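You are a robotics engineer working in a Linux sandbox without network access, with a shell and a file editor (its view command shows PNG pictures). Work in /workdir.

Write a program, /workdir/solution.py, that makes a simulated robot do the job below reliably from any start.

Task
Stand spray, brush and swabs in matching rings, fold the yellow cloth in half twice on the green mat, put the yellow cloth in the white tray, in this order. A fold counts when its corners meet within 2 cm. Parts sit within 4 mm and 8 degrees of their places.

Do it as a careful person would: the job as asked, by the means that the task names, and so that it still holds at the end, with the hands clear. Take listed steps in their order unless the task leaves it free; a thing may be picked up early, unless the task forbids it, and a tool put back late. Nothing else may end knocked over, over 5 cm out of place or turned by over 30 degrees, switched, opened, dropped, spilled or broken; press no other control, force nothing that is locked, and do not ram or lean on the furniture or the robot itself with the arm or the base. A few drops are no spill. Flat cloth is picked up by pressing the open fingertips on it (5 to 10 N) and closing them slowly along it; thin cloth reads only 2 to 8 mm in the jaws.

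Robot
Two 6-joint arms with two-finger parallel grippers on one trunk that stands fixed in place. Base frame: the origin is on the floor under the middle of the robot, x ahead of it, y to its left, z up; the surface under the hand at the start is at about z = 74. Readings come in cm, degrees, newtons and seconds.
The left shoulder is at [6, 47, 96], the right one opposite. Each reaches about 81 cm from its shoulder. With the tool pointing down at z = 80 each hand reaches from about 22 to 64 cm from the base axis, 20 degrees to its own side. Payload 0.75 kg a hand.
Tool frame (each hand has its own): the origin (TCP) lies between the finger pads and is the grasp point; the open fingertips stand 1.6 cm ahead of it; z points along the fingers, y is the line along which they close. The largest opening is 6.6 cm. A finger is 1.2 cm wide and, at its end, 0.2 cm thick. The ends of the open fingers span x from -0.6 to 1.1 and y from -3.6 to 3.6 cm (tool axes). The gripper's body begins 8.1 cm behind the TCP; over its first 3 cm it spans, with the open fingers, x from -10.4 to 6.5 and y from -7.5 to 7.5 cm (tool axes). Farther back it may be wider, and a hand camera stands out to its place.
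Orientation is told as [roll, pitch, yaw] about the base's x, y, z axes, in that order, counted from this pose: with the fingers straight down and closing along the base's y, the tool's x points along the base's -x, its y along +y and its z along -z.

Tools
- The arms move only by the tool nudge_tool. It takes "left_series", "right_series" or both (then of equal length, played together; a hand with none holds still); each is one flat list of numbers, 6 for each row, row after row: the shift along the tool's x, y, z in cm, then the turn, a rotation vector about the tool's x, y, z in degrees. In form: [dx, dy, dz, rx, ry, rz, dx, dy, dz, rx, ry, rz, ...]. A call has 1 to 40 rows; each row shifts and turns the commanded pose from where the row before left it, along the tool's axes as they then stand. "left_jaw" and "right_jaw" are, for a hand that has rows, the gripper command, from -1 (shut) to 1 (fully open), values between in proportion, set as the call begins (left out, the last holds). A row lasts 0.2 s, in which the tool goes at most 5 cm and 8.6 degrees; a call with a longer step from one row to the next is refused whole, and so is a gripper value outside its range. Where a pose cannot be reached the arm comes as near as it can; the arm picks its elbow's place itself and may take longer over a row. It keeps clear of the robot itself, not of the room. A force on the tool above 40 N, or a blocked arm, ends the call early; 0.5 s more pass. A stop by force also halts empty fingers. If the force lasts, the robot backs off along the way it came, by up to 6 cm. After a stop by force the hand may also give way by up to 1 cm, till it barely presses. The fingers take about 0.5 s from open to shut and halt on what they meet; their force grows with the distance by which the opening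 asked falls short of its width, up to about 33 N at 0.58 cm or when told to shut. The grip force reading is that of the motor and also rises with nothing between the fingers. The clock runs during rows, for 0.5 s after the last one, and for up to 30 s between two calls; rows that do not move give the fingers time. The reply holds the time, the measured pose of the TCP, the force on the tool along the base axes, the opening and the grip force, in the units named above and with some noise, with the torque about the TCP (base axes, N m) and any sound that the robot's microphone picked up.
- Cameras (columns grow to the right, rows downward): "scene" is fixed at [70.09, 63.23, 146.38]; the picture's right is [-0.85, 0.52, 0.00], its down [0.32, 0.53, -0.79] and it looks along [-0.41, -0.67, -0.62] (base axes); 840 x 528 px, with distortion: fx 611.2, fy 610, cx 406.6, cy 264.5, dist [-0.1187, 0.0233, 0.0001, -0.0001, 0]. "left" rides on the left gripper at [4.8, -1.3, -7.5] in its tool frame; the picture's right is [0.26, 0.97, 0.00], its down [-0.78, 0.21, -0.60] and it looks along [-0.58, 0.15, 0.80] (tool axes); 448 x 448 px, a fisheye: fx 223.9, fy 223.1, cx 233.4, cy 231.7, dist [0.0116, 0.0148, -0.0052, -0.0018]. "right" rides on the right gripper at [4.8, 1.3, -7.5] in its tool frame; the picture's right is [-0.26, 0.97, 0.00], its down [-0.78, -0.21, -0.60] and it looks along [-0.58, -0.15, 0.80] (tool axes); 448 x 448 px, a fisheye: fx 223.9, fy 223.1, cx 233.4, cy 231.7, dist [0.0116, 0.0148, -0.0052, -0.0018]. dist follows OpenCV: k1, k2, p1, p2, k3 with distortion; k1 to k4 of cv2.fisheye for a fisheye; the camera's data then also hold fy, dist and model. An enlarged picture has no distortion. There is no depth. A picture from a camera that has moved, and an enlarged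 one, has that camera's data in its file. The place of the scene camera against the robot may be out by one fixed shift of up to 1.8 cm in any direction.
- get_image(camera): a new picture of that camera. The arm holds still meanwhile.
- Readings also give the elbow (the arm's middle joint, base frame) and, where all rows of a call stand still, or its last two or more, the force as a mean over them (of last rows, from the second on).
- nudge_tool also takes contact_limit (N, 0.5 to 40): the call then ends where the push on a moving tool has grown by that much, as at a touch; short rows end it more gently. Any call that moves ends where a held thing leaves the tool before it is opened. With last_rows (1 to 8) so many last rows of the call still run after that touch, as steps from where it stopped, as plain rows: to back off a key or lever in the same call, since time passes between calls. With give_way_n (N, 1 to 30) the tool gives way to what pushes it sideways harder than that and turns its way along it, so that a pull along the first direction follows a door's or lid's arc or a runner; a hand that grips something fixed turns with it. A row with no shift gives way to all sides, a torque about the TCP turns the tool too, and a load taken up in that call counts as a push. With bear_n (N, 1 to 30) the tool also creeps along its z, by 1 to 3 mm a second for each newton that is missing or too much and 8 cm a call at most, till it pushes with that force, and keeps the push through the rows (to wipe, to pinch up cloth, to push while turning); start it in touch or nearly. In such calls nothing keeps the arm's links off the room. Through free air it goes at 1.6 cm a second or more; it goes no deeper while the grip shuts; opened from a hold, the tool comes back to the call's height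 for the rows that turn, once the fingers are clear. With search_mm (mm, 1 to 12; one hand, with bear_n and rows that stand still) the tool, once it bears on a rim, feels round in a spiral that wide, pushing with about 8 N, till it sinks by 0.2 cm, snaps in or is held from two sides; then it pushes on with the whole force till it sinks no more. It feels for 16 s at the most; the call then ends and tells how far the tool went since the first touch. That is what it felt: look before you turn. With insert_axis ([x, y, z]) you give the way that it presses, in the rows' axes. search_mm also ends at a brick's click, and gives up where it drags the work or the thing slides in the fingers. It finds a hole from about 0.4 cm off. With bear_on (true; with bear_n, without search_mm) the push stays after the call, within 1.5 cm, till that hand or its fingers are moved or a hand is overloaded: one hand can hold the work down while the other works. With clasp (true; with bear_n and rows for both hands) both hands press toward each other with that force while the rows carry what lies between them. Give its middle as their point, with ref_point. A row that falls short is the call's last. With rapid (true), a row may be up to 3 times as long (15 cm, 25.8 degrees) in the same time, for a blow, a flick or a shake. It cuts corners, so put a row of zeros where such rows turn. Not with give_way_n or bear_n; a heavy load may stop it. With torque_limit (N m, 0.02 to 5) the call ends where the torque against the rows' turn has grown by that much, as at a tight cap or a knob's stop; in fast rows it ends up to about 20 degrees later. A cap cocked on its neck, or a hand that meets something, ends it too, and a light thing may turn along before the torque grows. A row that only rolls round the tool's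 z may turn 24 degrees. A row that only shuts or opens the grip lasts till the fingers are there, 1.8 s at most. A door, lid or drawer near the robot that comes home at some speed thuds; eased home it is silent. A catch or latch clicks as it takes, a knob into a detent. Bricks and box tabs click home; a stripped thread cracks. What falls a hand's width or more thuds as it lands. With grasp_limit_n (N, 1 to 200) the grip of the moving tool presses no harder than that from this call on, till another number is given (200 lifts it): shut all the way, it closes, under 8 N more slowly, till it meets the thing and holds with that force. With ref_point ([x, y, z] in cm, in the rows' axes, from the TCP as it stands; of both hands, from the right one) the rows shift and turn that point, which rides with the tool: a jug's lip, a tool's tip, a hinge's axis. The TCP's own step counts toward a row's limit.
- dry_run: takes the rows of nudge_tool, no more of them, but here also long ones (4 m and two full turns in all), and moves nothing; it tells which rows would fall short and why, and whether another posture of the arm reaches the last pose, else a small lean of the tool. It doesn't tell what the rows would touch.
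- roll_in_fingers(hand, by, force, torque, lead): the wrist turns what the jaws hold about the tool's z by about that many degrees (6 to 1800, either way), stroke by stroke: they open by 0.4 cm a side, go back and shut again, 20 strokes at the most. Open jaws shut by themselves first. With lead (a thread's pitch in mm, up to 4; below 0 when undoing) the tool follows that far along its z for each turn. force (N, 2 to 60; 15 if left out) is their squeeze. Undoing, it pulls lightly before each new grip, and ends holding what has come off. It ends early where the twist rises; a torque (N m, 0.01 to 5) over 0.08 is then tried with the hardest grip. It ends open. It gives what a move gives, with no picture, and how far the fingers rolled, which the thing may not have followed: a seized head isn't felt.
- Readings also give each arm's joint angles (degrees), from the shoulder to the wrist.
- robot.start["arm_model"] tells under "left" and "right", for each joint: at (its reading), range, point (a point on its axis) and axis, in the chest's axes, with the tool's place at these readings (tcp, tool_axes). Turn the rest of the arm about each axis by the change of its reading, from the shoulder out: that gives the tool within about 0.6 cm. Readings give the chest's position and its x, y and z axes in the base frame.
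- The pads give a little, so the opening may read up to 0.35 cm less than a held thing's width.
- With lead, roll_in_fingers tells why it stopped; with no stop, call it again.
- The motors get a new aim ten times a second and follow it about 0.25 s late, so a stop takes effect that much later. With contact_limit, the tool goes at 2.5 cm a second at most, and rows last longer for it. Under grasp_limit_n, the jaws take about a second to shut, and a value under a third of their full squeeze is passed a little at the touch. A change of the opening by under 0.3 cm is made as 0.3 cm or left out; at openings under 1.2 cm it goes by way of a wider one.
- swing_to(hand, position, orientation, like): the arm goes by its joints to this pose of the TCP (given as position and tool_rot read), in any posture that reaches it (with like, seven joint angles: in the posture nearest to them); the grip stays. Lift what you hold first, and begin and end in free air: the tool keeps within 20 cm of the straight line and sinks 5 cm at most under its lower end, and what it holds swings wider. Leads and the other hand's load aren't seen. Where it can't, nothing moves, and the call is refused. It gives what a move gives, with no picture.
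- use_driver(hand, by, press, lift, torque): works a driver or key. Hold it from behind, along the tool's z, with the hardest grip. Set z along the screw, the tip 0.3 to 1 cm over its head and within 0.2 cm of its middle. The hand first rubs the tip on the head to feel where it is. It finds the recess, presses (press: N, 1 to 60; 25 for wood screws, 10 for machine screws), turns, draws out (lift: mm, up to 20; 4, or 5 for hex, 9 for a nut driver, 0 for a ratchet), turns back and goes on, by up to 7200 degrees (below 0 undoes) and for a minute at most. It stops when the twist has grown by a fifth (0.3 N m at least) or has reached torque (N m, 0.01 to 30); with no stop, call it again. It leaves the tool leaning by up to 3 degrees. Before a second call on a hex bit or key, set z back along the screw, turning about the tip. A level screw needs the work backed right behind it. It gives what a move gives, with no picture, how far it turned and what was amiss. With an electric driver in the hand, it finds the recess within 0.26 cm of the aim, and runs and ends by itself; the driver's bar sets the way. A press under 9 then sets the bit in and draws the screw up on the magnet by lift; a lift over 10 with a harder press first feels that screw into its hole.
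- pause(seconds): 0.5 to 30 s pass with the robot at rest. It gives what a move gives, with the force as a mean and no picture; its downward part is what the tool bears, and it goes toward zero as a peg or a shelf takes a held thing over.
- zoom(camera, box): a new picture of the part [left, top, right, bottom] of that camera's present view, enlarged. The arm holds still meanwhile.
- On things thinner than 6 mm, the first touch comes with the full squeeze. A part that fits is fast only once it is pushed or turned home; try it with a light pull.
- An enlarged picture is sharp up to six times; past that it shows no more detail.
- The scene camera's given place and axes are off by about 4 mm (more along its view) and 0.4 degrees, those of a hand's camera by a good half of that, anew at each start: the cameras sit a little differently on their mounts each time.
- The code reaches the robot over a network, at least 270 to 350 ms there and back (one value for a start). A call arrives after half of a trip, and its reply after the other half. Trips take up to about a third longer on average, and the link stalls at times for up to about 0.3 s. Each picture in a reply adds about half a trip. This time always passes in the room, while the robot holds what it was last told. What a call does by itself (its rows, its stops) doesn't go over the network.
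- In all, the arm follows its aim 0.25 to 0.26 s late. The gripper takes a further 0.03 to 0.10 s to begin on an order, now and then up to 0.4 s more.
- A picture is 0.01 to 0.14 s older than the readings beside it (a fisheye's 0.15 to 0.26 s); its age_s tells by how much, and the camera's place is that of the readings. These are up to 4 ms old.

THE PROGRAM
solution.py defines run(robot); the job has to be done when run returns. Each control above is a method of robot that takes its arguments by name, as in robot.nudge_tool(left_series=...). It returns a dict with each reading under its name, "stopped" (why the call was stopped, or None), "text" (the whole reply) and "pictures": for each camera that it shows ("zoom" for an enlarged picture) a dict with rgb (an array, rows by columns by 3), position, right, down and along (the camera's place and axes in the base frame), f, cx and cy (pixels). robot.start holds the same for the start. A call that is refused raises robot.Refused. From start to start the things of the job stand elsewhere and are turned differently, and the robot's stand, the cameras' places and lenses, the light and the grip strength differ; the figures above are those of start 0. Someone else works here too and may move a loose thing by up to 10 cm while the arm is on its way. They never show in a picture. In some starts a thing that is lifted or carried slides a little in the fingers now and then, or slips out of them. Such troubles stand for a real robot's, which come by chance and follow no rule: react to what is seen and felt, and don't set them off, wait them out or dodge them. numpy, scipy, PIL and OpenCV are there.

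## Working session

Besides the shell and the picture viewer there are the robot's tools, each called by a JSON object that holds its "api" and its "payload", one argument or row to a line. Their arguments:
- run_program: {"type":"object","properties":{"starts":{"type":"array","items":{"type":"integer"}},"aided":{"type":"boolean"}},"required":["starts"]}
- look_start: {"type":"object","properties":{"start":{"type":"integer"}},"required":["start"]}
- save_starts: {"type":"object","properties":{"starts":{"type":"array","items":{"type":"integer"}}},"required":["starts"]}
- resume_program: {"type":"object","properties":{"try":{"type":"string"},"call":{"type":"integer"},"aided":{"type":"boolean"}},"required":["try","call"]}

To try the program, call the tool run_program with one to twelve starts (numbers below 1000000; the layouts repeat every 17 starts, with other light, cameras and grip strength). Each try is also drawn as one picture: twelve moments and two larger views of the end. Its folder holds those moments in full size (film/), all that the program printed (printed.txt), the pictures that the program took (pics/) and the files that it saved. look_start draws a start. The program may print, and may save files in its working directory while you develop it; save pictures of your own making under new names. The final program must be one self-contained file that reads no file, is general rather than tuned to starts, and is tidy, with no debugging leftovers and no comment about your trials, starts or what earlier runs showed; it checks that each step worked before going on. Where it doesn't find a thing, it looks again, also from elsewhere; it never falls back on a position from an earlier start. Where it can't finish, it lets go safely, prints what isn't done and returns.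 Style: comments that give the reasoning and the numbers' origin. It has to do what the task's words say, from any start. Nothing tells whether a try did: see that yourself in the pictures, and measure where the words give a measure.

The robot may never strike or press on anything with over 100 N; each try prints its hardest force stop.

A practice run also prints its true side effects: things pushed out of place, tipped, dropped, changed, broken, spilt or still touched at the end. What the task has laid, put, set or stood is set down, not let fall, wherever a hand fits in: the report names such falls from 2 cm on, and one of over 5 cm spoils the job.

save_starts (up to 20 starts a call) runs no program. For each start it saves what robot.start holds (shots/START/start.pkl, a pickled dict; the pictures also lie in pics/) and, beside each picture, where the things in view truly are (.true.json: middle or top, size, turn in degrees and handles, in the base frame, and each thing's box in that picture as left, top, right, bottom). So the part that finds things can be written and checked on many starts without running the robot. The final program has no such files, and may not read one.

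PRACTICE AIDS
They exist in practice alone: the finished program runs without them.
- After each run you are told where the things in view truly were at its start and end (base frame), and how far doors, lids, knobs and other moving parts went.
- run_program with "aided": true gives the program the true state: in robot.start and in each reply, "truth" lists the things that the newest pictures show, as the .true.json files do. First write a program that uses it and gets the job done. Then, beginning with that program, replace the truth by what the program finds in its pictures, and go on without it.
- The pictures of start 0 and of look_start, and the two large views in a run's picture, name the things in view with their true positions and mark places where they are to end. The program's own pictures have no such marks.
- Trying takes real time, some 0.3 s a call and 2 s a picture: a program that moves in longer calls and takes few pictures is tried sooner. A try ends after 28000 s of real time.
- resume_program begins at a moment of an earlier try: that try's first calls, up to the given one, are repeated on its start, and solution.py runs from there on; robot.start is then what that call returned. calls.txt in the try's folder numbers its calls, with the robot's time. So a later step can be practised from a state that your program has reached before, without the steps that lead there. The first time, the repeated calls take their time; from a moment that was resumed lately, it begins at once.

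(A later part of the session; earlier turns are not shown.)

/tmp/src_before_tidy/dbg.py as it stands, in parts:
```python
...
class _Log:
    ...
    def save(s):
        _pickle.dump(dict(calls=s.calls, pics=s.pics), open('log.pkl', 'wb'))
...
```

```bash
cd /workdir; python3 - <<'EOF'
from PIL import Image
d='runs/094_start100217/pics/'
ims=[Image.open(d+n).convert('RGB') for n in ['251_right.png','254_right.png','257_right.png','259_right.png','261_right.png','264_right.png','266_right.png','268_right.png']]
W=Image.new('RGB',(448*4,448*2))
for i,im in enumerate(ims): W.paste(im.resize((448,448)),(448*(i%4),448*(i//4)))
W.save('/tmp/a.png')
EOF
sed -n '/^class Folder/,$p' solution.py
```

```text
class Folder(Fingers):
    def see(self, layers):
        """The cloth's outline, from both hands' cameras and the scene camera, nearer or higher if need be."""
        bench, rig = self.bench, self.rig
        for ahead, height in ((-7 if layers > 1 else -11, 20), (-14, 28), (2, 24)):
            bench.travel({hand: hand.within_reach((bench.mat.middle + [ahead, 15 * hand.side, height], tool_axes(0)))
                          for hand in rig.hands}, jaws={hand: 0 for hand in rig.hands}, step=4.0)
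            views = [bench.locate(hand) for hand in rig.hands] + [rig.look()]
            outline = cloth_outline(views, bench.mat, MAT_TOP + layers * LAYER)
            if outline is not None:
                return Sheet(outline), views
        raise Trouble("the yellow cloth was not found")

    def watch(self, hand, corner, side):
        """Post a hand's camera over a far corner and a little outside it, from where the layers' edges show."""
        self.bench.travel({hand: hand.within_reach((corner + [5, 6 * side, 16], tool_axes(0)))},
                          jaws={hand: 0}, step=4.0)
        return self.bench.locate(hand)

    # ---- The first fold. The far corners lie at the end of the arms' reach, so the cloth is taken by its
    # middle line instead: it hangs in two halves, and is laid down toward the robot.

    def nip_stance(self, hand, corners, rim):
        """The stance across the middle of a side edge, as near to that edge as the things in the tray allow."""
        along = unit(corners[1] - corners[0])
        out, middle = np.cross(UP, along) * hand.side, corners.mean(0) + along * OFF_MIDDLE
        for inset in np.arange(1.3, 5, 0.3):
            spot = middle + out * ((rim - middle) @ out - inset) - along * NIP / 2
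            t = Touch(hand, at_height(spot, MAT_TOP + LAYER), along, -90 * hand.side, 8)   # the task's 5 to 10 N
            room = clearance(t.pose(t.middle(NIP), t.axes), NIP, self.bench.obstacles())
            if room > 1.3:
                break
        return t

    def nip(self, sheet, hands, height):
        """Nip the cloth at some hands' side edges, after a look from a height. Returns the touches that hold it."""
        sides = [[0, 3] if hand.side > 0 else [1, 2] for hand in hands]
        rims = [sheet.rim(sheet.corners[side].mean(0), sheet.left * hand.side) for hand, side in zip(hands, sides)]
        stances = list(map(self.nip_stance, hands, sheet.corners[sides, :], rims))
        # From right above the nip, the near corners would lie at the very rim of the pictures.
        views = self.hover(stances, NIP, UP * height - sheet.away * 2.5, shut=True)
        touches = []
        for hand, side, rim, view in zip(hands, sides, rims, views):
            corners = [outermost(view, sheet.corners[k], sum(sheet.normals[k]), 2.0) for k in side]
            rim = rim_in(view, rim, sheet.left * hand.side, 1.5)
            if rim is None or corners[0] is None or corners[1] is None:   # the cloth isn't where it was seen
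                return []
            touches.append(self.nip_stance(hand, np.array(corners) - tips_error(view, hand.pose), rim))
        self.press(touches, NIP)
        self.gather(touches)
        self.lift(touches, 1.5)
        return [t for t in touches if t.holds]

    def take_by_the_middle(self):
        """The touches of the left and right hand. One that has caught the cloth waits while the other tries again."""
        held = []
        for height in (7, 7, 9, 7, 11, 9):
            if not held:
                sheet, _ = self.see(1)
            held += self.nip(sheet, [hand for hand in self.rig.hands if hand not in hands_of(held)], height)
            if len(held) == 2:
                return sorted(held, key=lambda t: -t.hand.side)
        raise Trouble("the cloth could not be picked up by its middle")

    def first_fold(self):
        mat = self.bench.mat
        touches = self.take_by_the_middle()
        away, left = heading(mat.yaw), heading(mat.yaw + 90)
        start = {t: t.point for t in touches}
        middle, span = sum(start.values()) / 2, level(start[touches[0]] - start[touches[1]])
        yaw = wrap(bearing(left) - bearing(span))
        # The tips come down 1.5 cm within the mat's near edge, and as far to the right as lets a leaning finger
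        # clear the tray's corner: there the right hand can follow all of the second fold.
        laid = mat.middle - away * 19.3 - left * np.clip(mat.middle[1] - 1, 0, 1.9) + UP * 0.6
        # The longer half hangs 15.5 cm below the tips. Setting out 5 cm beyond that draws both halves out straight.
        hung = laid + away * (15.5 + 5.0) + UP * (15.5 + 2)

        def lifted(t, share):
            return at_height(start[t], start[t][2] + share * (hung - start[t])[2]), t.axes

        def carried(t, share):
            rotation = turn(UP * yaw * share)
            point = middle + (hung - middle) * share + rotation @ span * t.hand.side / 2
            return at_height(point, hung[2]), rotation @ t.axes

        def lowered(t, share):
            point = hung + level(laid - hung) * share + UP * (laid - hung)[2] * share ** 1.4
            return point + left * length(span) / 2 * t.hand.side, turn(UP * yaw) @ t.axes

        self.follow(touches, lifted, np.linspace(0.2, 1, 5))
        self.follow(touches, carried, np.linspace(0.2, 1, 5), 1.5)
        self.follow(touches, lowered, np.linspace(0, 1, 13)[1:])
        self.let_go(touches)

    def lips(self, sheet, hand, wide, mind_spine):
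        """The top corner at a hand's end of the first fold, and the spine there. None if the corner doesn't show.

        Also returns how far that corner lies to the inside of the bottom one, and how far beyond its place.
        """
        out, away, corner = sheet.left * hand.side, sheet.away, sheet.corners[3 if hand.side > 0 else 2]
        close = self.rig.enlarge(hand, self.watch(hand, corner, hand.side), [corner - out - away * 2.5], 7)
        top, bottom = top_corner(close, corner - away * 1.5, out, away), outermost(close, corner, out + away, 3.0)
        if top is None or bottom is None:
            return None

        def rim(way):
            guess = sheet.rim(corner - out * 3.5 - away * 8, way)
            seen = rim_in(wide, guess, way, 1.5)
            return guess if seen is None else seen

        within, short = max((bottom - top) @ out, 0), (bottom - top) @ away + 0.1   # the nap blurs the corner's tip
        # A top layer that is too long hides the bottom one, but it makes the fold wider by half of its excess.
        # The nip's ridge takes up some 1.3 cm of that excess, and a width within 0.5 cm of right tells nothing.
        lip, spine = rim(away), rim(-away)
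        excess = 2 * ((lip - spine) @ away - HALF_CLOTH - 0.1)   # the crease bulges by 0.1 cm
        if mind_spine and hand.side < 0 and short < 1.0 and excess < -2.2:   # turned up, it makes the fold look narrow
            return top, spine, within, 0.1
        return top, spine, within, SLACK * (hand.side < 0) - short if short > 0.45 else (excess + 1.3) * (excess > 1.0)

    def square_up(self):
        """Check the first fold, and slide its top layer to rights. Returns the cloth as it then lies."""
        for rounds_left in range(7, -1, -1):
            sheet, views = self.see(2)
            # A spine that two strokes haven't laid flat stays as it is: the corners matter more.
            ends = [self.lips(sheet, hand, view, rounds_left > 4) for hand, view in zip(self.rig.hands, views)]
            if None in ends:
                continue
            tops, spines, within, beyond = zip(*ends)
            miss = within[0] - within[1] - ASIDE
            good = -0.7 < min(beyond) and max(beyond) <= 0 and abs(miss) < 0.45
            if good or (rounds_left < 3 and max(np.hypot(beyond, miss)) < 1.5):
                return sheet
            # The cloth buckles ahead of a finger, so it is always drawn from the side that it is to go to.
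            if max(beyond) > 0:
                # Too far back does no harm: a layer that falls short can be drawn exactly to its place.
                strokes = {hand: (spine + sheet.away * (excess + 2.5), -sheet.away * (excess + 1))
                           for hand, spine, excess in zip(self.rig.hands, spines, beyond) if excess > 0}
            else:
                # The cloth is no true square: as it is drawn out, the top layer slides to the right by an eighth of
                # the way. Drawn sideways, it also turns, so that its leading corner loses a third of the way.
                miss -= np.mean(beyond) / 8
                turned = miss - 0.5 * (beyond[0] - beyond[1])
                strokes = {hand: (top - (sheet.left * hand.side + sheet.away) * 3,
                                  sheet.left * miss + sheet.away * (max(turned * hand.side, 0) / 3 - excess))
                           for hand, top, excess in zip(self.rig.hands, tops, beyond)}
            self.drag(strokes, MAT_TOP + 2 * LAYER)
        raise Trouble("the corners of the first fold don't meet")

    # ---- The second fold. The right hand takes the right end of the spine, where it gets both layers. It
    # turns that corner over along a diagonal, and then swings it round to the left end of the spine, so that
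    # the crease rolls on to the middle line and the free corners follow, drawn out flat.

    def pinch(self, hand, find_rim, rim, out, layers, depth, roll, force):
        """Pinch all layers at a folded edge: one fingertip pins them, the other sweeps in over the mat.

        Returns the touch; None if the edge isn't where it was seen, or wasn't caught.
        """
        z = MAT_TOP + layers * LAYER * 0.8
        opening = (depth + 1.2) / np.cos(np.radians(roll))   # the outer tip lands 1.2 cm beside the cloth
        t = Touch(hand, at_height(rim - out * depth, z), out, 0, force, roll)
        view, = self.hover([t], opening)
        seen = find_rim(view)
        if seen is None:
            return None
        t.spot = at_height(seen - out * depth, z)
        self.press([t], opening)
        self.sweep([t], opening)
        self.lift([t], 1.0)
        return t if t.holds else None

    def second_fold(self):
        rig = self.rig
        for _ in range(4):
            sheet = self.square_up()
            a, b = sheet.left, sheet.away
            spine = sheet.rim(sheet.middle, -b)
            left_end, right_end = (spine + a * ((sheet.rim(spine + b * 4, way) - spine) @ a) for way in (a, -a))
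            out = -unit(a + b)

            def corner(view):
                """Where the two edges cross, less the 0.5 cm by which the cloth is rounded off there."""
                side, near = rim_in(view, right_end + b * 3.5, -a, 2.5), rim_in(view, right_end + a * 3.5, -b, 2.5)
                return None if side is None or near is None else side + b * ((near - side) @ b) - out * 0.5

            whole = self.watch(rig.left, sheet.corners[3], 1)
            bottom = outermost(rig.enlarge(rig.left, whole, [sheet.corners[3]], 6), sheet.corners[3], a + b, 2.0)
            # A steep roll gets the outer finger under the corner, so that it doesn't draw the bottom layer in.
            t = bottom is not None and self.pinch(rig.right, corner, right_end - out * 0.5, out, 2, 1.8, 30, 4)
            if t:
                break
        else:
            raise Trouble("the cloth could not be gripped for the second fold")

        self.steer(t, self.swing(t, level(left_end + right_end) / 2, a), whole, bottom, a, b)
        if not t.holds:
            raise Trouble("the cloth slipped out of the fingers in the second fold")
        self.shift([t], UP * (MAT_TOP + 1.8 - t.point[2]), 0.5)
        self.let_go([t])
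        self.bench.park(rig.right)
        self.even_up(bottom, a, b)

    def swing(self, t, hinge, a):
        """Turn the gripped corner over and swing it round the middle of the spine. Returns the hand's last axes."""
        grip, low, high = level(t.spot), t.point[2], MAT_TOP + 2.3   # the tips keep the pinched corner over the cloth

        def image(angle):
            """The grip mirrored in a crease at an angle to the middle line, with slack at first and a pull at last."""
            normal = turn(-UP * angle) @ a
            return grip + normal * (2 * (hinge - grip) @ normal + np.interp(angle, [0, 45], [0.8, -1.0]))

        def over(t, x):
            share = (1 - np.cos(np.pi * x)) / 2
            height = low + (high - low) * share + 6 * np.sin(np.pi * x)
            return grip + (image(45) - grip) * share + UP * height, t.rolled(t.roll * (1 - share), share)

        def swung(t, angle):
            height = high + (SWING_END - high) * smooth_step((20 - angle) / 14)
            # The lean that reach asks for would hold the free corner up in the air; this tilt lets it down.
            tilt = turn(a * 18 * smooth_step((40 - angle) / 25))
            return image(angle) + UP * height, tilt @ turn(UP * (90 - 2 * angle)) @ t.rolled(0, 1)

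        # The top half lands up to 4 degrees ahead of the hand, and can be drawn on but not pushed back.
        self.follow([t], over, np.linspace(0.05, 1, 20))
        self.follow([t], swung, np.linspace(43, 5.5, 20))
        return swung(t, 5.5)[1]

    def steer(self, t, axes, whole, bottom, a, b):
        """Draw the held half on till its corners lie on the bottom one, as the left hand's camera shows them."""
        skew = 0
        for _ in range(8):
            corners = self.stack_corners(self.rig.left, whole, bottom - a, a, b)
            if corners is None:
                break
            top, leftmost, farthest = (corner - bottom for corner in corners)
            # A pinch that took more of the outer layer lets the inner one peep out at the far side. That one
            # can't be moved afterwards but the top one can, so then it is the inner corner that is placed.
            if farthest @ b > 0.25:
                skew = (farthest - top) @ b
            further = max(skew - 0.5, 0)
            # The two upper corners are to lie on either side of the two lower ones, of which one has drifted.
            inner = leftmost @ a if leftmost @ a > 0.35 else top @ a + max(INNER - further, 0)
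            short, beyond = -(top @ a + inner) / 2 - RESERVE, top @ b + further + DRIFT
            if short < 0.5 and abs(beyond) < 0.5:
                break
            # The corner goes up to 1.6 times as far as the hand. The top half pivots at the crease's far
            # end: what the corner lies too far away, a turn takes back.
            short, beyond = np.clip(short, 0, 3), np.clip(beyond, -2, 2)
            axes = turn(-UP * np.degrees(0.6 * beyond / HALF_CLOTH)) @ axes
            goal = at_height(t.point + 0.6 * (a * short - (a + b) * beyond), SWING_END)
            self.rig.move({t.hand: [t.within_reach(goal, axes)]}, step=0.5, hold=1)

    def stack_corners(self, hand, whole, guess, a, b):
        """Of the twice folded cloth's corners, the top one and those farthest out along a and b; or None."""
        for guess in (guess, guess - a * 4 + b * 2):   # the second is where a top half ends that lags
            close = self.rig.enlarge(hand, whole, [guess], 6.5)
            top = top_corner(close, guess, a, b)
            if top is not None:
                outer = [outermost(close, top + way * 2.5, way + (a + b), 5.0) for way in (a, b)]
                if outer[0] is not None and outer[1] is not None:
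                    return top, *outer
        return None

    def gape(self, hand, corner, a, b):
        """The top one of the four corners, and how far apart they lie."""
        for aside in (0, 0.5, 1.0, 1.5):
            corners = self.stack_corners(hand, self.watch(hand, corner + (a + b) * aside, 1), corner - a, a, b)
            if corners is not None:
                top, *outer = corners
                # An edge's shadow begins 0.15 cm within it.
                return top, max(length(outer - top).max() - 0.15, length(outer[0] - outer[1]))
        raise Trouble("the four corners of the cloth were not seen")

    def even_up(self, bottom, a, b):
        """Draw the top corner out to the bottom one, and check that all four meet."""
        for rounds_left in range(3, -1, -1):
            top, apart = self.gape(self.rig.left, bottom, a, b)
            # A stroke can only draw outward. It takes the two middle layers along by half of its length or more.
            short = sum(way * max((bottom - top) @ way, 0) for way in (a, b))
            if length(short) < 0.8 or not rounds_left:   # the way to the tray may set the top corner back by 0.9 cm
                break
            self.drag({self.rig.left: (top - (a + b) * 2.7, short)}, bottom[2] + 2 * LAYER)
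        if apart > MEET + UNSURE:
            raise Trouble("the corners of the second fold don't meet")

    # ---- Into the tray. A folded cloth that hangs falls open, so it is drawn by its last fold, which holds
    # all four layers: along the mat, over the tray's wall and down into the well.

    def put_in_tray(self):
        bench, rig, hand = self.bench, self.rig, self.rig.right
        # A steep roll gets the outer finger under the stack, so that no layer is drawn in more than the others.
        # If that catches nothing, the grip goes deeper and flatter.
        for depth, roll, force in ((1.3, 40, 4), (1.6, 30, 5), (2.0, 20, 6), (2.4, 12, 7), (2.9, 10, 7)):
            sheet, _ = self.see(4)
            if np.abs(sheet.size - HALF_CLOTH).max() > 4:   # the corners' 2 cm, and the creases' bulges
                raise Trouble("the cloth doesn't lie folded into a quarter")
            bench.park(rig.left)
            bench.find_tray()
            out, extent = -sheet.left, (sheet.outline - sheet.middle) @ sheet.away
            rim = sheet.rim(sheet.middle + sheet.away * (extent.max() + extent.min()) / 2, out)
            t = self.pinch(hand, lambda view: rim_in(view, rim, out, 2.0), rim, out, 4, depth, roll, force)
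            if t is None:
                continue
            self.draw_in(t)
            self.let_go([t])
            a, b = heading(bench.tray.yaw + 90), heading(bench.tray.yaw)
            if self.lies_in_well():
                corner = at_height(bench.tray.well + (a + b) * HALF_CLOTH / 2, TRAY_FLOOR + 2 * LAYER)
                if self.gape(hand, corner, a, b)[1] > MEET + UNSURE:
                    raise Trouble("the corners of the cloth have come apart on the way to the tray")
                return
        raise Trouble("the folded cloth could not be laid in the tray")

    def draw_in(self, t):
        tray = self.bench.tray
        onward = heading(tray.yaw - 90)
        end = at_height(tray.well + onward * 6.4, TRAY_FLOOR + 1.0)   # half the folded cloth, less what is gripped
        # The cloth trails its grip like a cart whose axle lies 11 cm behind. That point is led along a smooth
        # curve; the hand keeps ahead of it along the tangent. The last 16 cm, over the well, are straight.
        trail, straight, landing = 11, 16, 5
        first, last = level(t.spot - t.out * trail), level(end - onward * (trail + straight))
        third = length(last - first) / 3
        knots = np.array([first, first + t.out * third, last - onward * third, last])

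        def axes(way, share):
            """The roll goes over to -12 degrees, which keeps the outer finger off the tray's far wall."""
            return turn(UP * wrap(bearing(way) - bearing(t.out))) @ t.rolled(t.roll * (1 - share) - 12 * share, share)

        def drawn(t, x):
            weights = np.array([(1 - x) ** 2, 2 * x * (1 - x), x * x])
            way = unit(weights @ np.diff(knots, axis=0))
            point = weights @ (knots[:3] + x * np.diff(knots, axis=0))
            return at_height(point + way * trail, MAT_TOP + 3 + 4 * smooth_step(x / 0.9)), axes(way, x)

        def landed(t, rest):
            share = max(1 - rest / landing, 0)
            return end - onward * rest + UP * (MAT_TOP + 7 - end[2]) * (1 - share ** 1.4), axes(onward, 1)

        self.follow([t], drawn, np.linspace(0, 1, 17), 1.0)
        self.follow([t], landed, np.arange(straight)[::-1], 1.2)

    def lies_in_well(self):
        """Whether the middle of the well is covered, and no cloth hangs out over its walls."""
        bench, hand, tray = self.bench, self.rig.right, self.bench.tray
        bench.travel({hand: (at_height(tray.well, TABLE + 20), tool_axes(0))}, jaws={hand: 0})
        views = [bench.locate(hand), self.rig.look()]
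        grid = table_grid(tray.well, WELL_SIZE / 2 + 3, 0.5)
        off_middle = np.abs((grid - tray.well) @ turn(UP * tray.yaw))[:, :2].max(1)
        shares = []
        for points in (grid[off_middle < 6] + UP, grid[off_middle > WELL_SIZE / 2 + 1.5] + UP * 2):
            shown = np.array([view.shows(points) for view in views])
            yellow = np.array([is_yellow(view.colours(points)) for view in views])
            shares.append((yellow & shown).any(0).mean())
        return shares[0] > 0.8 and shares[1] < 0.03


# ---------------------------------------------------------------- the job

def run(robot):
    bench = Bench(robot)
    standers, folder = [Stander(bench, item) for item in ITEMS], Folder(bench)
    steps = [(f"stand the {stander.item.name} in the {stander.item.colour} ring", stander.run) for stander in standers]
    steps += [("fold the cloth in half", folder.first_fold), ("fold it in half again", folder.second_fold),
              ("put it in the tray", folder.put_in_tray)]
    try:
        bench.survey()
        bench.park(bench.left)
        while steps:
            steps[0][1]()
            steps.pop(0)
        # The work on the cloth passes close to the rings.
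        knocked = [stander.item.name for stander in standers if not stander.is_home()]
        print(f"Not done: no longer in its ring: {', '.join(knocked)}." if knocked else "The job is done.")
    except Exception as trouble:   # also a refused call, or sums that fail on a bad picture: the hands must let go
        print(f"Stopped: {trouble}. Not done: {'; '.join(name for name, _ in steps) or 'the last check'}.")
    # Whatever is still in the fingers is set down, and the hands are taken clear.
    for clear_up in [stander.put_back for stander in standers] + [folder.put_down, bench.park]:
        try:
            clear_up()
        except Exception as trouble:
            print(f"While clearing up: {trouble}.")
```

View /tmp/a.png

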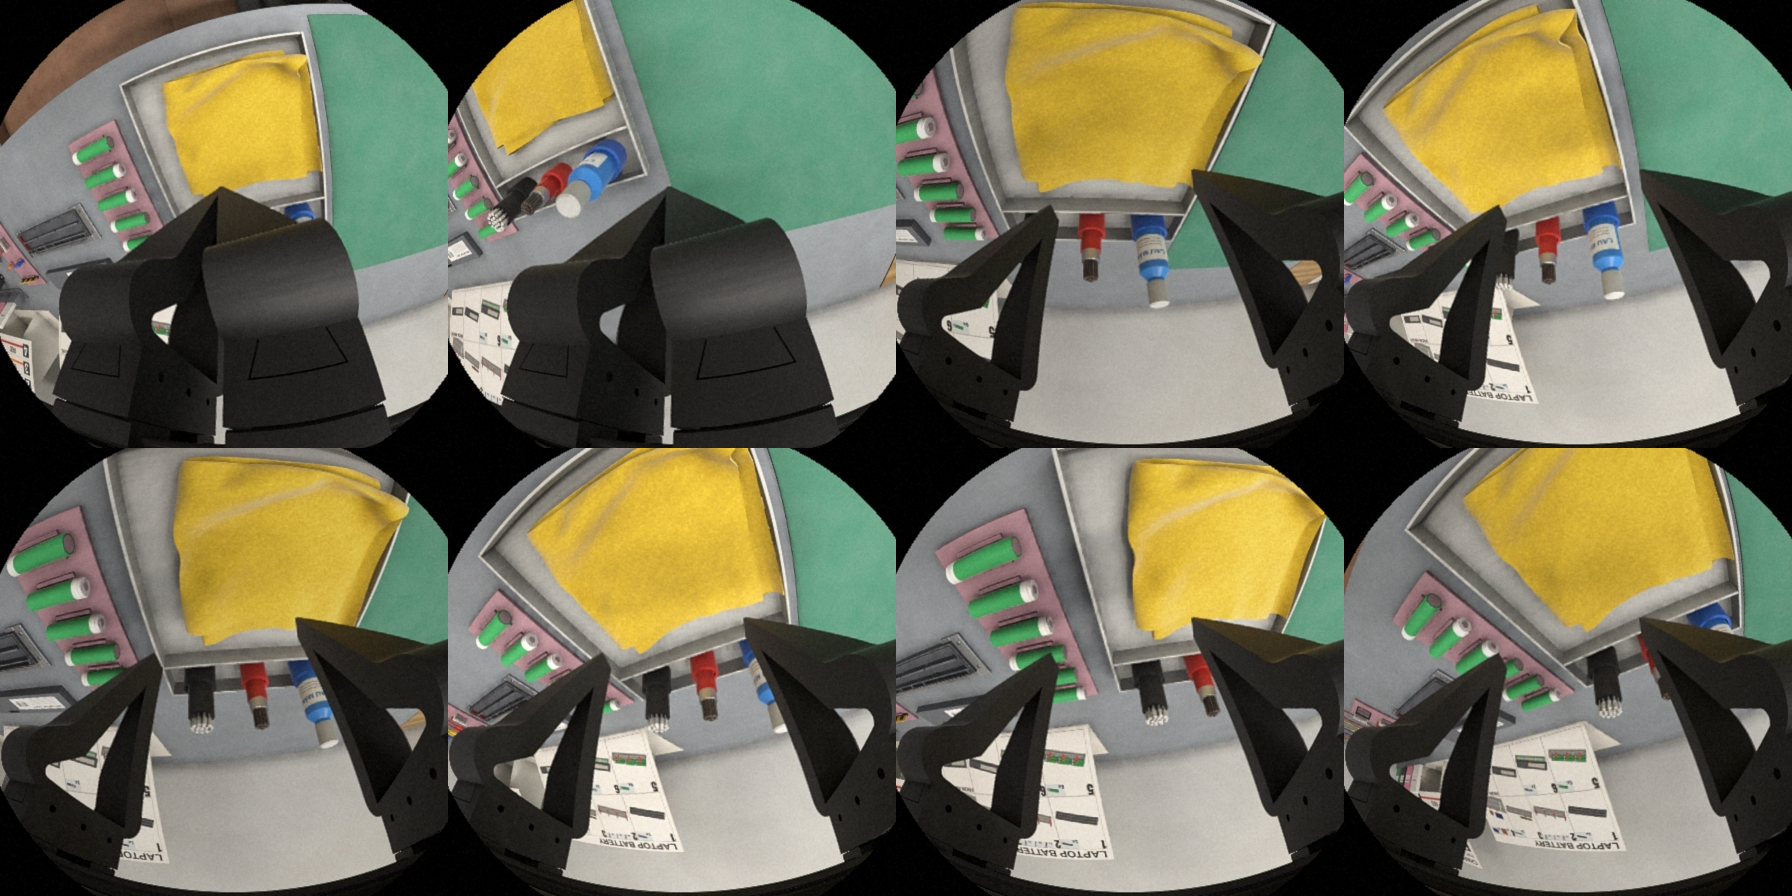

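```bash
cd /workdir; cat dev/s21.py; cat dev/s20.sh; grep -n "WELL_SIZE\|TRAY_FLOOR" solution.py | head -8; sed -n '/^class Touch/,/^class Folder/p' solution.py; head -3 runs/094_start100214/calls.txt | cut -c1-200
```

```text
import sys,glob,re
for r in sys.argv[1:]:
    for d in sorted(glob.glob(f'runs/{r}_start*')):
        try: L=open(d+'/out.txt').read().split('\n')
        except: continue
        ev=[l for l in L if ' lips ' in l or 'DRAG1' in l]
        if len(ev)<5 or 'DRAG1' not in ev[2]: continue
        num=lambda s:[float(x) for x in re.findall(r'-?\d+\.\d*',s.split(' ',2)[2])]
        try:
            a,b,dr,c,e=[num(x) for x in ev[:5]]
            t=[l for l in L if 'touch' in l]
            print(d[5:],'t0 %5.1f %5.1f %5.1f %5.1f ex %4.1f %4.1f'%(a[0],b[0],a[1],b[1],a[4],b[4]),'drag',dr,'t1 %5.1f %5.1f %5.1f %5.1f'%(c[0],e[0],c[1],e[1]),'ex %5.1f %5.1f'%(c[4],e[4]), 'STANDS' if min(c[4],e[4])<-1.6 else '')
        except Exception as x: pass
#!/bin/bash
for r in "$@"; do for d in runs/${r}_start*; do echo -n "${d#runs/???_start} S$(grep -c STANDS $d/out.txt) D$(grep -c DRAG1 $d/out.txt) E$(grep -c ENTER $d/out.txt) "; grep " lips " $d/out.txt | head -2 | sed 's/.*lips [a-z]* \[\([^]]*\)\].*/\1/' | tr '\n' '|' | tr -s ' '; grep "lips right" $d/out.txt | tail -1 | sed 's/.*right//' | tr -d '\n'; grep " TOP a" $d/out.txt | tail -1 | cut -d' ' -f4- | sed 's/c0.*//;s/z \[.*\]//' ; done; done
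610:TRAY_FLOOR, TRAY_RIM = TABLE + 0.4, TABLE + 2.4
611:TRAY_SIZE, WALL, WELL_SIZE = np.array([25.9, 20.6]), 0.33, 19.9
768:        divider = WELL_FROM_MIDDLE[0] + (WELL_SIZE + WALL) / 2
803:        feet = grid + UP * (TRAY_FLOOR - TABLE)
1036:        grid = np.r_[grid[~self.tray.holds(grid, 0.5)], table_grid(self.tray.well, 7, 0.4) + UP * (TRAY_FLOOR - TABLE)]
1067:        flat = item.radius + (TRAY_FLOOR if self.tray.holds(ends[0]) else MAT_TOP if self.mat.holds(ends[0]) else TABLE)
2078:                corner = at_height(bench.tray.well + (a + b) * HALF_CLOTH / 2, TRAY_FLOOR + 2 * LAYER)
2087:        end = at_height(tray.well + onward * 6.4, TRAY_FLOOR + 1.0)   # half the folded cloth, less what is gripped
class Touch:
    """A hand's stance on the cloth: one fingertip on `spot`, the other toward `out` from it.

    A positive roll lowers the outer fingertip. Of the two yaws that close along `out`, the nearer to `yaw`
    is taken. Both tips must touch, so the tool may lean only in the plane of its pads: as near to `lean` as the
    arm allows. `force` is what the fingers are to press with, and `shift` the way that they are to slide.
    """

    def __init__(self, hand, spot, out, yaw, force, roll=0.0, shift=np.zeros(3), lean=0):
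        self.hand, self.spot, self.out, self.roll, self.force = hand, spot, out, roll, force
        self.yaw = min((bearing(out) + 90, bearing(out) - 90), key=lambda choice: abs(wrap(choice - yaw)))
        # The soft joints make 8 N from a command some 5 cm under the surface, so that must be in reach too.
        under = -UP * 0.75 * force
        for self.lean in sorted(range(-40, 41, 2), key=lambda choice: abs(choice - lean)) + [lean]:
            self.axes = self.rolled(roll)
            self.tip = np.array([np.clip(0.06 * self.lean, -0.6, 0.6), 0, TIP])   # leaning, a tip stands on its corner
            self.feasible = all(hand.reaches(self.pose(spot + offset, self.axes))
                                for offset in (UP * 5, under, under + shift))
            if self.feasible:
                break

    def rolled(self, roll, share=0.0):
        """The tool's axes at a roll, with a share of the lean taken out."""
        return turn(np.cross(UP, self.out) * roll) @ tool_axes(self.yaw, self.lean * (1 - share))

    def pose(self, point, axes):
        return point - axes @ self.tip, axes

    def within_reach(self, point, axes):
        return self.hand.within_reach(self.pose(point, axes), self.tip)

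    def middle(self, opening):
        """Where the middle between the tips belongs at an opening: the inner one on its spot, neither in the mat."""
        rise, run = opening * np.sin(np.radians(self.roll)), opening * np.cos(np.radians(self.roll))
        return at_height(self.spot + self.out * run / 2, max(self.spot[2], MAT_TOP + rise) - rise / 2)

    @property
    def point(self):
        """The middle between the fingertips."""
        return self.hand.pose[0] + self.hand.pose[1] @ self.tip

    @property
    def holds(self):
        """Cloth in the jaws reads 0.12 or more, empty jaws read 0."""
        return self.hand.opening > 0.07


def hands_of(touches):
    return [touch.hand for touch in touches]


def jaws_of(touches, opening):
    return {touch.hand: opening for touch in touches}


def bearing_down(touches):
    """The options of a call that presses straight down, however the tools lean."""
    down = unit(sum(-UP @ t.hand.pose[1] for t in touches))
    return {"bear_n": touches[0].force, "insert_axis": down.round(3).tolist()}


class Fingers:
    """The small movements of which all work on the cloth is made, for one hand or for both at once."""

    def __init__(self, bench):
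        self.bench, self.rig = bench, bench.rig

    def hover(self, touches, opening, offset=UP * 4.5, shut=False):
        """Bring hands over their spots, and let their cameras tell where they truly are."""
        self.bench.travel({t.hand: t.pose(t.middle(opening) + offset, t.axes) for t in touches},
                          jaws=jaws_of(touches, 0 if shut else opening))
        return [self.bench.locate(t.hand) for t in touches]

    def press(self, touches, opening):
        """Set the fingertips down. Where they stop tells the hand's height better than its camera did."""
        self.rig.move({t.hand: [t.pose(t.middle(opening) + UP * height, t.axes) for height in (2.5, -0.2)]
                       for t in touches}, step=0.6, pressing=True, jaws=jaws_of(touches, opening))
        self.rig.stay(hands_of(touches), 7, **bearing_down(touches))
        for t in touches:
            miss = t.point - t.middle(opening)
            if abs(miss[2]) < 1.2:   # farther off, it isn't the flat cloth that has stopped them
                t.hand.correct(-UP * (miss[2] + 0.07), np.eye(3))   # the cloth gives a little
            t.spot = t.spot + level(miss)

    def gather(self, touches):
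        """Shut slowly while pressing, so that the cloth rises between the fingers."""
        for _ in range(3):   # the call may end early, when the ridge gives way in the jaws
            if not self.rig.stay(hands_of(touches), 14, jaws=jaws_of(touches, 0), grasp_limit_n=7.9,
                                 **bearing_down(touches)):
                break
        self.rig.stay(hands_of(touches), 3, jaws=jaws_of(touches, 0), grasp_limit_n=200)

    def sweep(self, touches, opening):
        """Shut by small steps while the hands follow, so that the inner fingers stay put."""
        for step in [*np.arange(opening - 0.7, 1.15, -0.7), 0]:   # the gripper takes no finer steps under 1.2
            self.rig.push({t.hand: at_height(t.middle(step) - t.point, (t.middle(step) - t.middle(opening))[2])
                           for t in touches}, 2, jaws=jaws_of(touches, step), grasp_limit_n=200,
                          **bearing_down(touches))
            opening = step
        self.rig.stay(hands_of(touches), 3, jaws=jaws_of(touches, 0))

    def stroke_stance(self, hand, spot, shift):
        """The stance for a stroke that keeps the hand's housing clear of the things in the rings; or None."""
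        radial, others = bearing(spot - hand.shoulder), self.bench.obstacles()
        for lean, yaw in product((0, 20, 32), radial + np.array([0, 30, -30, 60, -60, 90, -90])):
            t = Touch(hand, spot, heading(yaw + 90), yaw, 4, shift=shift, lean=lean)
            room = min(clearance(t.pose(point, t.axes), 0, others) for point in (spot, spot + shift))
            if t.feasible and room > 1.8:
                return t
        return None

    def drag(self, strokes, z):
        """Slide the top layer with shut fingers, by a (spot, shift) for each hand; the layers under it stay."""
        touches = [self.stroke_stance(hand, at_height(spot, z), shift) for hand, (spot, shift) in strokes.items()]
        touches = [t for t in touches if t]
        if not touches:
            return
        self.hover(touches, 0)
        self.press(touches, 0)
        goals = {t: t.point + strokes[t.hand][1] for t in touches}
        for _ in range(3):   # friction keeps a hand up to 0.5 cm behind its command
            rest = {t.hand: level(goal - t.point) for t, goal in goals.items()}
            most = max(way @ unit(strokes[hand][1]) for hand, way in rest.items())
            if most < 0.15:
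                break
            self.rig.push(rest, int(most / 0.5) + 1, **bearing_down(touches))
        for t in touches:
            t.spot = t.point
        self.lift(touches, 3)

    def lift(self, touches, height):
        """Pressing has crept the command down by an unknown length, so it is taken back until the tips rise."""
        for _ in range(5):
            for t in touches:
                t.hand.goal = t.hand.read
            self.rig.move({t.hand: [raised(t.hand.pose, max(height, 1.0))] for t in touches}, step=1.0)
            touches = [t for t in touches if t.point[2] < t.spot[2] + height / 3]
            if not touches:
                break

    def follow(self, touches, place, shares, step=1.2):
        """Lead the fingertips along place(touch, share) = (point, axes)."""
        return self.rig.move({t.hand: [t.within_reach(*place(t, share)) for share in shares] for t in touches},
                             step=step, hold=1)

    def shift(self, touches, offset, step=1.0, **options):
        goals = {t.hand: [t.within_reach(t.point + offset, t.hand.pose[1])] for t in touches}
        self.rig.move(goals, step=step, **options)

    def let_go(self, touches):
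        """Open a little, and wide once the tips are over the tray's rim; then feel whether the cloth came along."""
        for _ in range(3):
            for opening, rise in ((2.3, 1.5), (4.5, 4.0)):
                self.rig.stay(hands_of(touches), 3, jaws=jaws_of(touches, opening))
                self.shift(touches, UP * rise)
            self.rig.stay(hands_of(touches), 4, jaws=jaws_of(touches, 0))
            touches = [t for t in touches if t.holds]
            if not touches:
                return
            self.shift(touches, -UP * 5)
        raise Trouble("the cloth clings to the fingers")

    def put_down(self):
        """Lower any cloth that is still in the fingers, and let go of it."""
        touches = [Touch(hand, hand.pose[0], heading(0), 0, 0) for hand in self.rig.hands if 0.07 < hand.opening < 1.0]
        if touches:
            self.shift(touches, UP * min(TRAY_RIM + 0.5 - min(t.point[2] for t in touches), 0))
            self.let_go(touches)


# ---------------------------------------------------------------- folding the cloth and putting it away

HALF_CLOTH = 16.15   # the cloth is 32.3 cm square
MEET, UNSURE = 2.0, 0.2   # the task's measure for the corners of a fold, and how well the pictures tell it
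# The first nip is made this far beyond the middle line. The top layer then ends short, where its corners
# show against the bottom layer and it can be drawn exactly to its place; a long one would hide it.
OFF_MIDDLE = 1.45   # from 1.0 to 1.9 the ridge rises alike, and leaves the top layer 2.7 cm short (measured)
NIP = 4.4            # from 3.8 cm apart the fingers may raise no ridge, from 5 cm one beside their middle
# The first fold's top layer is left ASIDE to the right, and SLACK short at its right end. Drawn any farther, it
# would turn the spine up there, and the pinch for the second fold could miss the inner layer.
ASIDE, SLACK = 0.2, 0.4
INNER = 0.75   # the inner layer takes the shorter way round the second crease, and ends so far beyond the outer one
DRIFT = 0.45   # the half that is swung round draws the corner under it toward the robot by this much (measured)
# The swung half is let go this much short. An edge that curls up in the air falls out by up to 1.6 cm, and
# a stroke can draw a layer on but not push it back.
RESERVE = 0.7
SWING_END = MAT_TOP + 3.3   # the tips' height at the end of the second fold: over the ridge that the first nip left


class Folder(Fingers):
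1 0.2 s get_image
2 2.9 s nudge_tool
3 3.2 s get_image
```

View /workdir/runs/094_start100214/film.png

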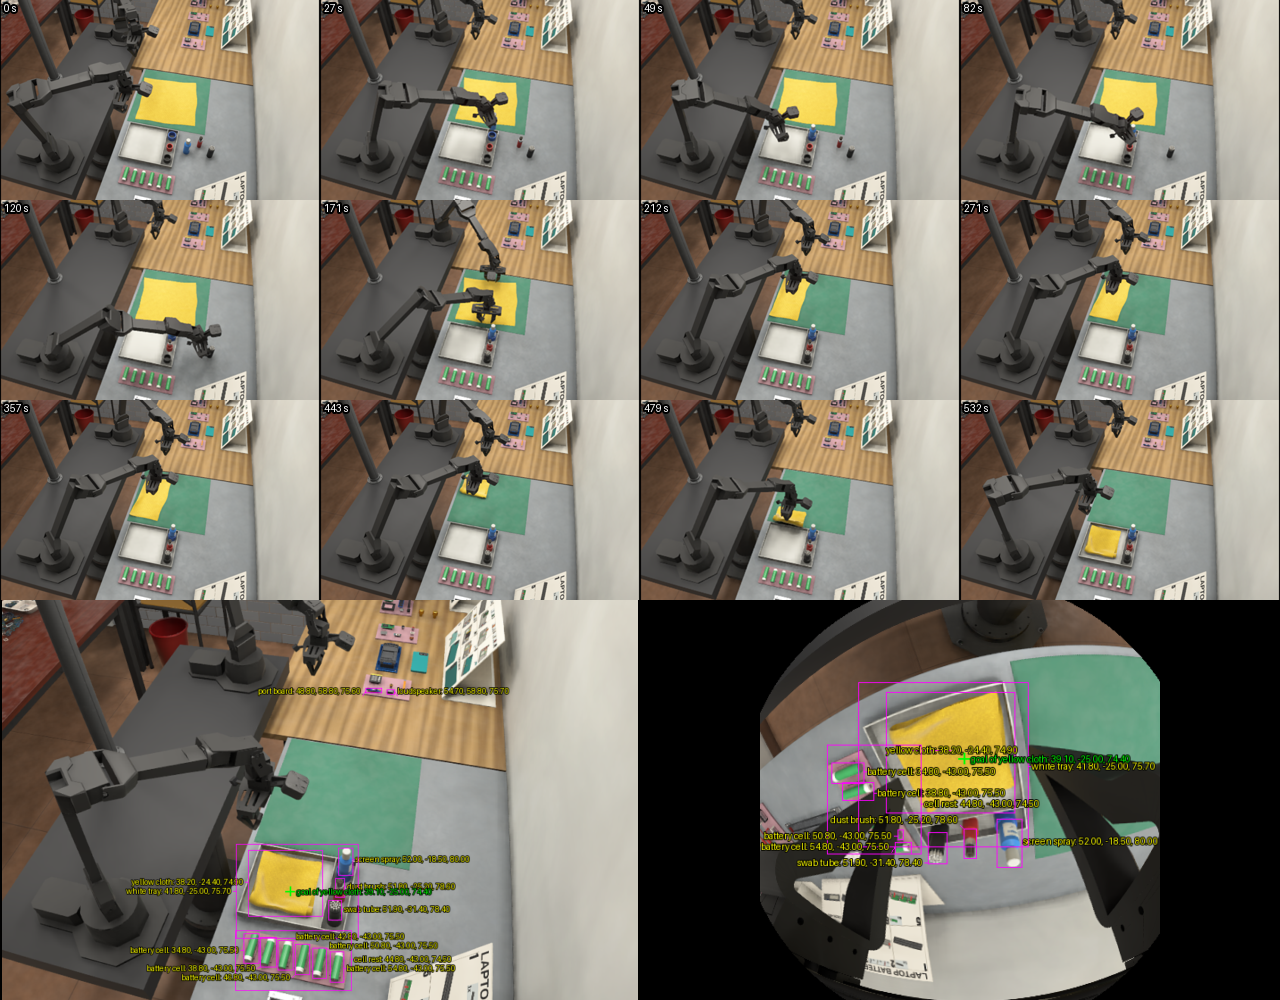

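```bash
cd /workdir; tail -12 runs/093_start100199/out.txt | cut -c1-260; grep -n "dbg" src/h_fold.py | cut -c1-220 | tail -22; sed -n '/^class Hand/,/^class Rig/p' solution.py
```

```text
#222 t=397 tray 30 [ 52.39 -25.08] -1.2 0.68 hand 0.36 [ 0.8 -0.9] ([41.8, -25.0, 75.7], 0)
#222 t=397 RESULT brush 0.81 ([52.0, -25.2, 78.6], 0) ([41.8, -25.0, 75.7], 0)
#224 t=403 locate right [-0.   -0.03 -0.02] [-0.17  0.06 -0.09]  76
#224 t=403 tray 4 [ 52.45 -25.15] -2.8 0.73 hand -0.01 [ 0.8 -0.5] ([41.8, -25.0, 75.7], 0)
#224 t=403 RESULT brush 0.81 ([52.0, -25.2, 78.6], 0) ([41.8, -25.0, 75.7], 0)
#226 t=407 locate right [-0.07 -0.14 -0.34] [-1.63  0.94  0.33]  49
#226 t=407 tray marks 25 0 0 0.0
#226 t=407 tray 15 [ 52.5  -25.03] -0.9 0.67 hand -0.05 [0.  0.5] ([41.8, -25.0, 75.7], 0)
#226 t=407 RESULT swabs 1.0 ([52.0, -31.4, 78.4], 0) ([41.8, -25.0, 75.7], 0)
#228 t=411 locate right [-0.   -0.12 -0.1 ] [-0.76  0.28 -0.32]  62
#228 t=411 tray 1 [ 52.22 -25.3 ] -2.3 0.73 hand 0.1 [0.4 0.3] ([41.8, -25.0, 75.7], 0)
#228 t=411 RESULT swabs 1.0 ([52.0, -31.4, 78.4], 0) ([41.8, -25.0, 75.7], 0)
60:        P('  stance', hand.name, round(inset, 1), round(room, 1), t.lean)  # dbg
73:            LOG.keep('hover1_' + hand.name, view)  # dbg
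76:                P('UNSEEN', hand.name, rim, corners)  # dbg
82:        for t in touches: P('NIP', t.hand.name, NIP, round(V['bias'][int(t.hand.side < 0)] + t.miss, 2), t.hand.opening)  # dbg
92:            V['bias'] = V['bias'] * 0  # dbg
125:        P('LAID', [t.hand.opening for t in touches])  # dbg
136:        LOG.image(close.rgb, 'lip'); LOG.keep('lip_' + hand.name, close, corner=corner, out=out, away=away)  # dbg
138:            P('  lips', hand.name, None)  # dbg
151:        c = CORNERS(self.rig); k = 3 if hand.side > 0 else 2; P('  lips', hand.name, (np.array([sheet.left, sheet.away]) @ (c[k] - c[3 - k])).round(1), np.round([within, short, excess, 2 * ((top - spine) @ away - HAL
153:            P('STANDS')  # dbg
183:            P('DRAG1', *[h.name[0] + str((np.array([sheet.left, sheet.away]) @ s[1]).round(1)) for h, s in strokes.items()])  # dbg
201:        LOG.keep('hover_' + hand.name, view); P('  rim', None if seen is None else (seen - rim)[:2])  # dbg
208:        P('PINCHED', t.lean, hand.opening, 'd %.1f' % ((seen - t.spot) @ out))  # dbg
227:            c0 = CORNERS(rig)  # dbg
230:            c = CORNERS(rig) - c0; P('SHEAR', (1.8, 2, 30, 4), (np.array([a, b]) @ c[1]).round(1), (np.array([a, b]) @ c[2]).round(1), (np.array([a, b]) @ (c0[2] - c0[1])).round(1))  # dbg
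285:            P('  top', np.round([top @ a, top @ b, leftmost @ a, skew], 1))  # dbg
300:            LOG.keep('top', close, bottom=guess + a); LOG.image(close.rgb, 'top'); STACK(self.rig, 'TOP', a)  # dbg
313:                way = max((other - top for other in outer), key=length); P('EVEN', np.round([way @ a, way @ b, max(length(way) - 0.15, length(outer[0] - outer[1]))], 1))  # dbg
348:            STACK(rig, 'GRIPPED', -out)  # dbg
352:            STACK(rig, 'TRAY', a)  # dbg
353:            if LOG.truth: P('well', (np.array(LOG.truth['yellow cloth']['centre']) - bench.tray.well)[:2], 'top', LOG.truth['yellow cloth']['top_z'], 'tray moved', (np.array(TRUE('white tray')[0]) - bench.tray.middle
401:        P('IN WELL', np.round(shares, 2)); LOG.keep('well', *views, well=tray.well, yaw=tray.yaw)  # dbg
class Hand:
    """One hand: its readings, its arm's geometry, and how far it truly lies from where it is read.

    Most of that error comes from the joints' zero marks, which are off by a few degrees. These offsets are
    learnt from what the hand's camera sees. The rest is kept as it is from one look to the next.
    """

    def __init__(self, name, start):
        self.name = name
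        self.side = 1 if name == "left" else -1
        model = start["arm_model"][name]
        chain = np.array([model["point"][k] for k in (1, 3, 5)] + [model["tcp"]], float)
        self.shoulder = start["chest position"] + chain[0] @ start["chest axes"]
        self.upper_arm, self.forearm, self.wrist_to_tcp = length(np.diff(chain, axis=0))
        self.offsets, self.rest = np.zeros(9), np.zeros(6)   # of six joints and the arm's base; a shift and a turn
        self.knowledge, self.evidence = np.diag(OFFSET_SPREAD ** -2), np.zeros(9)   # their normal equations
        self.slack = np.zeros(6)   # where each joint's aim lies in its dead band
        self.first_posture = list(start[name + "_joint angles"])
        self.note(start)
        self.anchor()

    def note(self, reply):
        angles = Rotation.from_euler("xyz", reply[self.name + "_tool_rot"], degrees=True)
        self.read = np.array(reply[self.name + "_position"], float), angles.as_matrix() @ FINGERS_DOWN
        self.opening = reply[self.name + "_finger_gap"]
        self.correct()

    def influence(self, read):
        return np.c_[self.jacobian(read), np.eye(6, 3)]

    def error(self, read):
        """The shift, and the turn about the TCP, from a read pose to the true one."""
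        error = self.influence(read) @ self.offsets + self.rest
        return error[:3], turn(error[3:])

    def correct(self, shift=np.zeros(3), rotation=np.eye(3), learn=False):
        """Move the true pose. With `learn`, all of it has been measured, and it tells about the joints."""
        influence, known = self.influence(self.read), self.error(self.read)
        self.shift, self.rotation = known[0] + shift, rotation @ known[1]
        self.pose = self.read[0] + self.shift, self.rotation @ self.read[1]
        error = np.r_[self.shift, turn_vector(self.rotation)]
        if learn:
            weighted = influence.T / LOOK_SPREAD ** 2
            self.knowledge, self.evidence = self.knowledge + weighted @ influence, self.evidence + weighted @ error
            self.offsets = np.linalg.solve(self.knowledge, self.evidence)
        self.rest = error - influence @ self.offsets

    def as_read(self, pose):
        shift, rotation = self.shift, self.rotation
        for _ in range(2):
            shift, rotation = self.error((pose[0] - shift, rotation.T @ pose[1]))
        return pose[0] - shift, rotation.T @ pose[1]

    def elbow_and_wrist(self, read):
        wrist = read[0] - self.wrist_to_tcp * read[1][:, 2]
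        span = wrist - self.shoulder
        along = (length(span) + (self.upper_arm ** 2 - self.forearm ** 2) / length(span)) / 2
        rise = np.sqrt(max(self.upper_arm ** 2 - along ** 2, 4.0))
        return self.shoulder + along * unit(span) + rise * across(unit(span), UP), wrist

    def spans(self, elbow, wrist, spare):
        """Whether the arm has so many cm of its length left. The shoulder's range ends 8.8 degrees above level."""
        return (length(wrist - self.shoulder) < self.upper_arm + self.forearm - spare
                and unit(elbow - self.shoulder)[2] > np.sin(np.radians(10)))

    def within_reach(self, pose, pivot=np.zeros(3)):
        """A pose, leant about a point of the tool away from the shoulder as far as reach asks for."""
        point, hinge = pose[0] + pose[1] @ pivot, heading(bearing(pose[0] - self.shoulder) - 90)
        for lean in range(60):
            axes = turn(hinge * lean) @ pose[1]
            leant = point - axes @ pivot, axes
            if self.spans(*self.elbow_and_wrist(self.as_read(leant)), 2.0):
                break
        return leant

    def reaches(self, pose):
        """Whether the arm takes a pose with something to spare at each of its limits."""
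        read = self.as_read(pose)
        elbow, wrist = self.elbow_and_wrist(read)
        _, closing, fingers = read[1].T
        # The last joint's turn, counted on from that of an upright tool so that it doesn't wrap round.
        upright, hinge = wrap(bearing(wrist - self.shoulder) - bearing(closing) + 90), np.cross(wrist - elbow, fingers)
        roll = upright + wrap(np.degrees(np.arctan2(np.cross(hinge, closing) @ fingers, hinge @ closing)) - upright)
        # That joint ends at 175 degrees. A wrist that is straight, or bent the other way, spins the forearm.
        return (self.spans(elbow, wrist, 1.2) and abs(roll) < 169
                and unit(wrist - elbow) @ fingers < np.cos(np.radians(20))
                and unit(hinge) @ unit(np.cross(UP, wrist - self.shoulder)) > np.cos(np.radians(120)))

    def jacobian(self, read):
        """How the tool shifts and turns for one degree of each of the six joints."""
        elbow, wrist = self.elbow_and_wrist(read)
        hinge, forearm, tool = unit(np.cross(UP, wrist - self.shoulder)), unit(wrist - elbow), read[1][:, 2]
        axes = np.array([UP, hinge, hinge, forearm, unit(np.cross(forearm, tool)), tool])
        pivots = np.array([self.shoulder, self.shoulder, elbow, wrist, wrist, wrist])
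        return np.c_[np.radians(np.cross(axes, read[0] - pivots)), axes].T

    def joint_steps(self, start, end):
        """The joints' steps between two near poses (damped, for a stretched arm)."""
        jacobian = self.jacobian(end)
        step = np.r_[end[0] - start[0], turn_vector(end[1] @ start[1].T)]
        return np.linalg.solve(jacobian.T @ jacobian + 1e-4 * np.eye(6), jacobian.T @ step)

    def aim_for(self, read):
        """The command under which the arm, with its present slack, rests at a pose."""
        lag = self.slack.copy()
        lag[1] -= SAG * (length((read[0] - self.shoulder)[:2]) - 30)
        step = self.jacobian(read) @ lag
        return read[0] + step[:3], turn(step[3:]) @ read[1]

    def lead(self, start, end):
        """The command for a short step: each joint that has to move is aimed across its dead band first."""
        # The factor lets a step of a tenth of the band ask for all of it, yet ignores the readings' noise.
        self.slack = np.clip(self.slack + 20 * self.joint_steps(start, end), -DEAD_BAND, DEAD_BAND)
        return self.aim_for(end)

    def anchor(self):
        """Count further steps from where the hand has got to."""
        self.goal, self.aim = self.read, self.aim_for(self.read)


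def steps_between(starts, ends, step, angle):
    """Several hands' moves, cut into as many equal steps as the longest needs."""
    count = max(max(length(b[0] - a[0]) / step, length(turn_vector(b[1] @ a[1].T)) / angle, 1)
                for a, b in zip(starts, ends))
    count = int(np.ceil(count))
    return [[blend(a, b, (k + 1) / count) for a, b in zip(starts, ends)] for k in range(count)]


class Rig:
```

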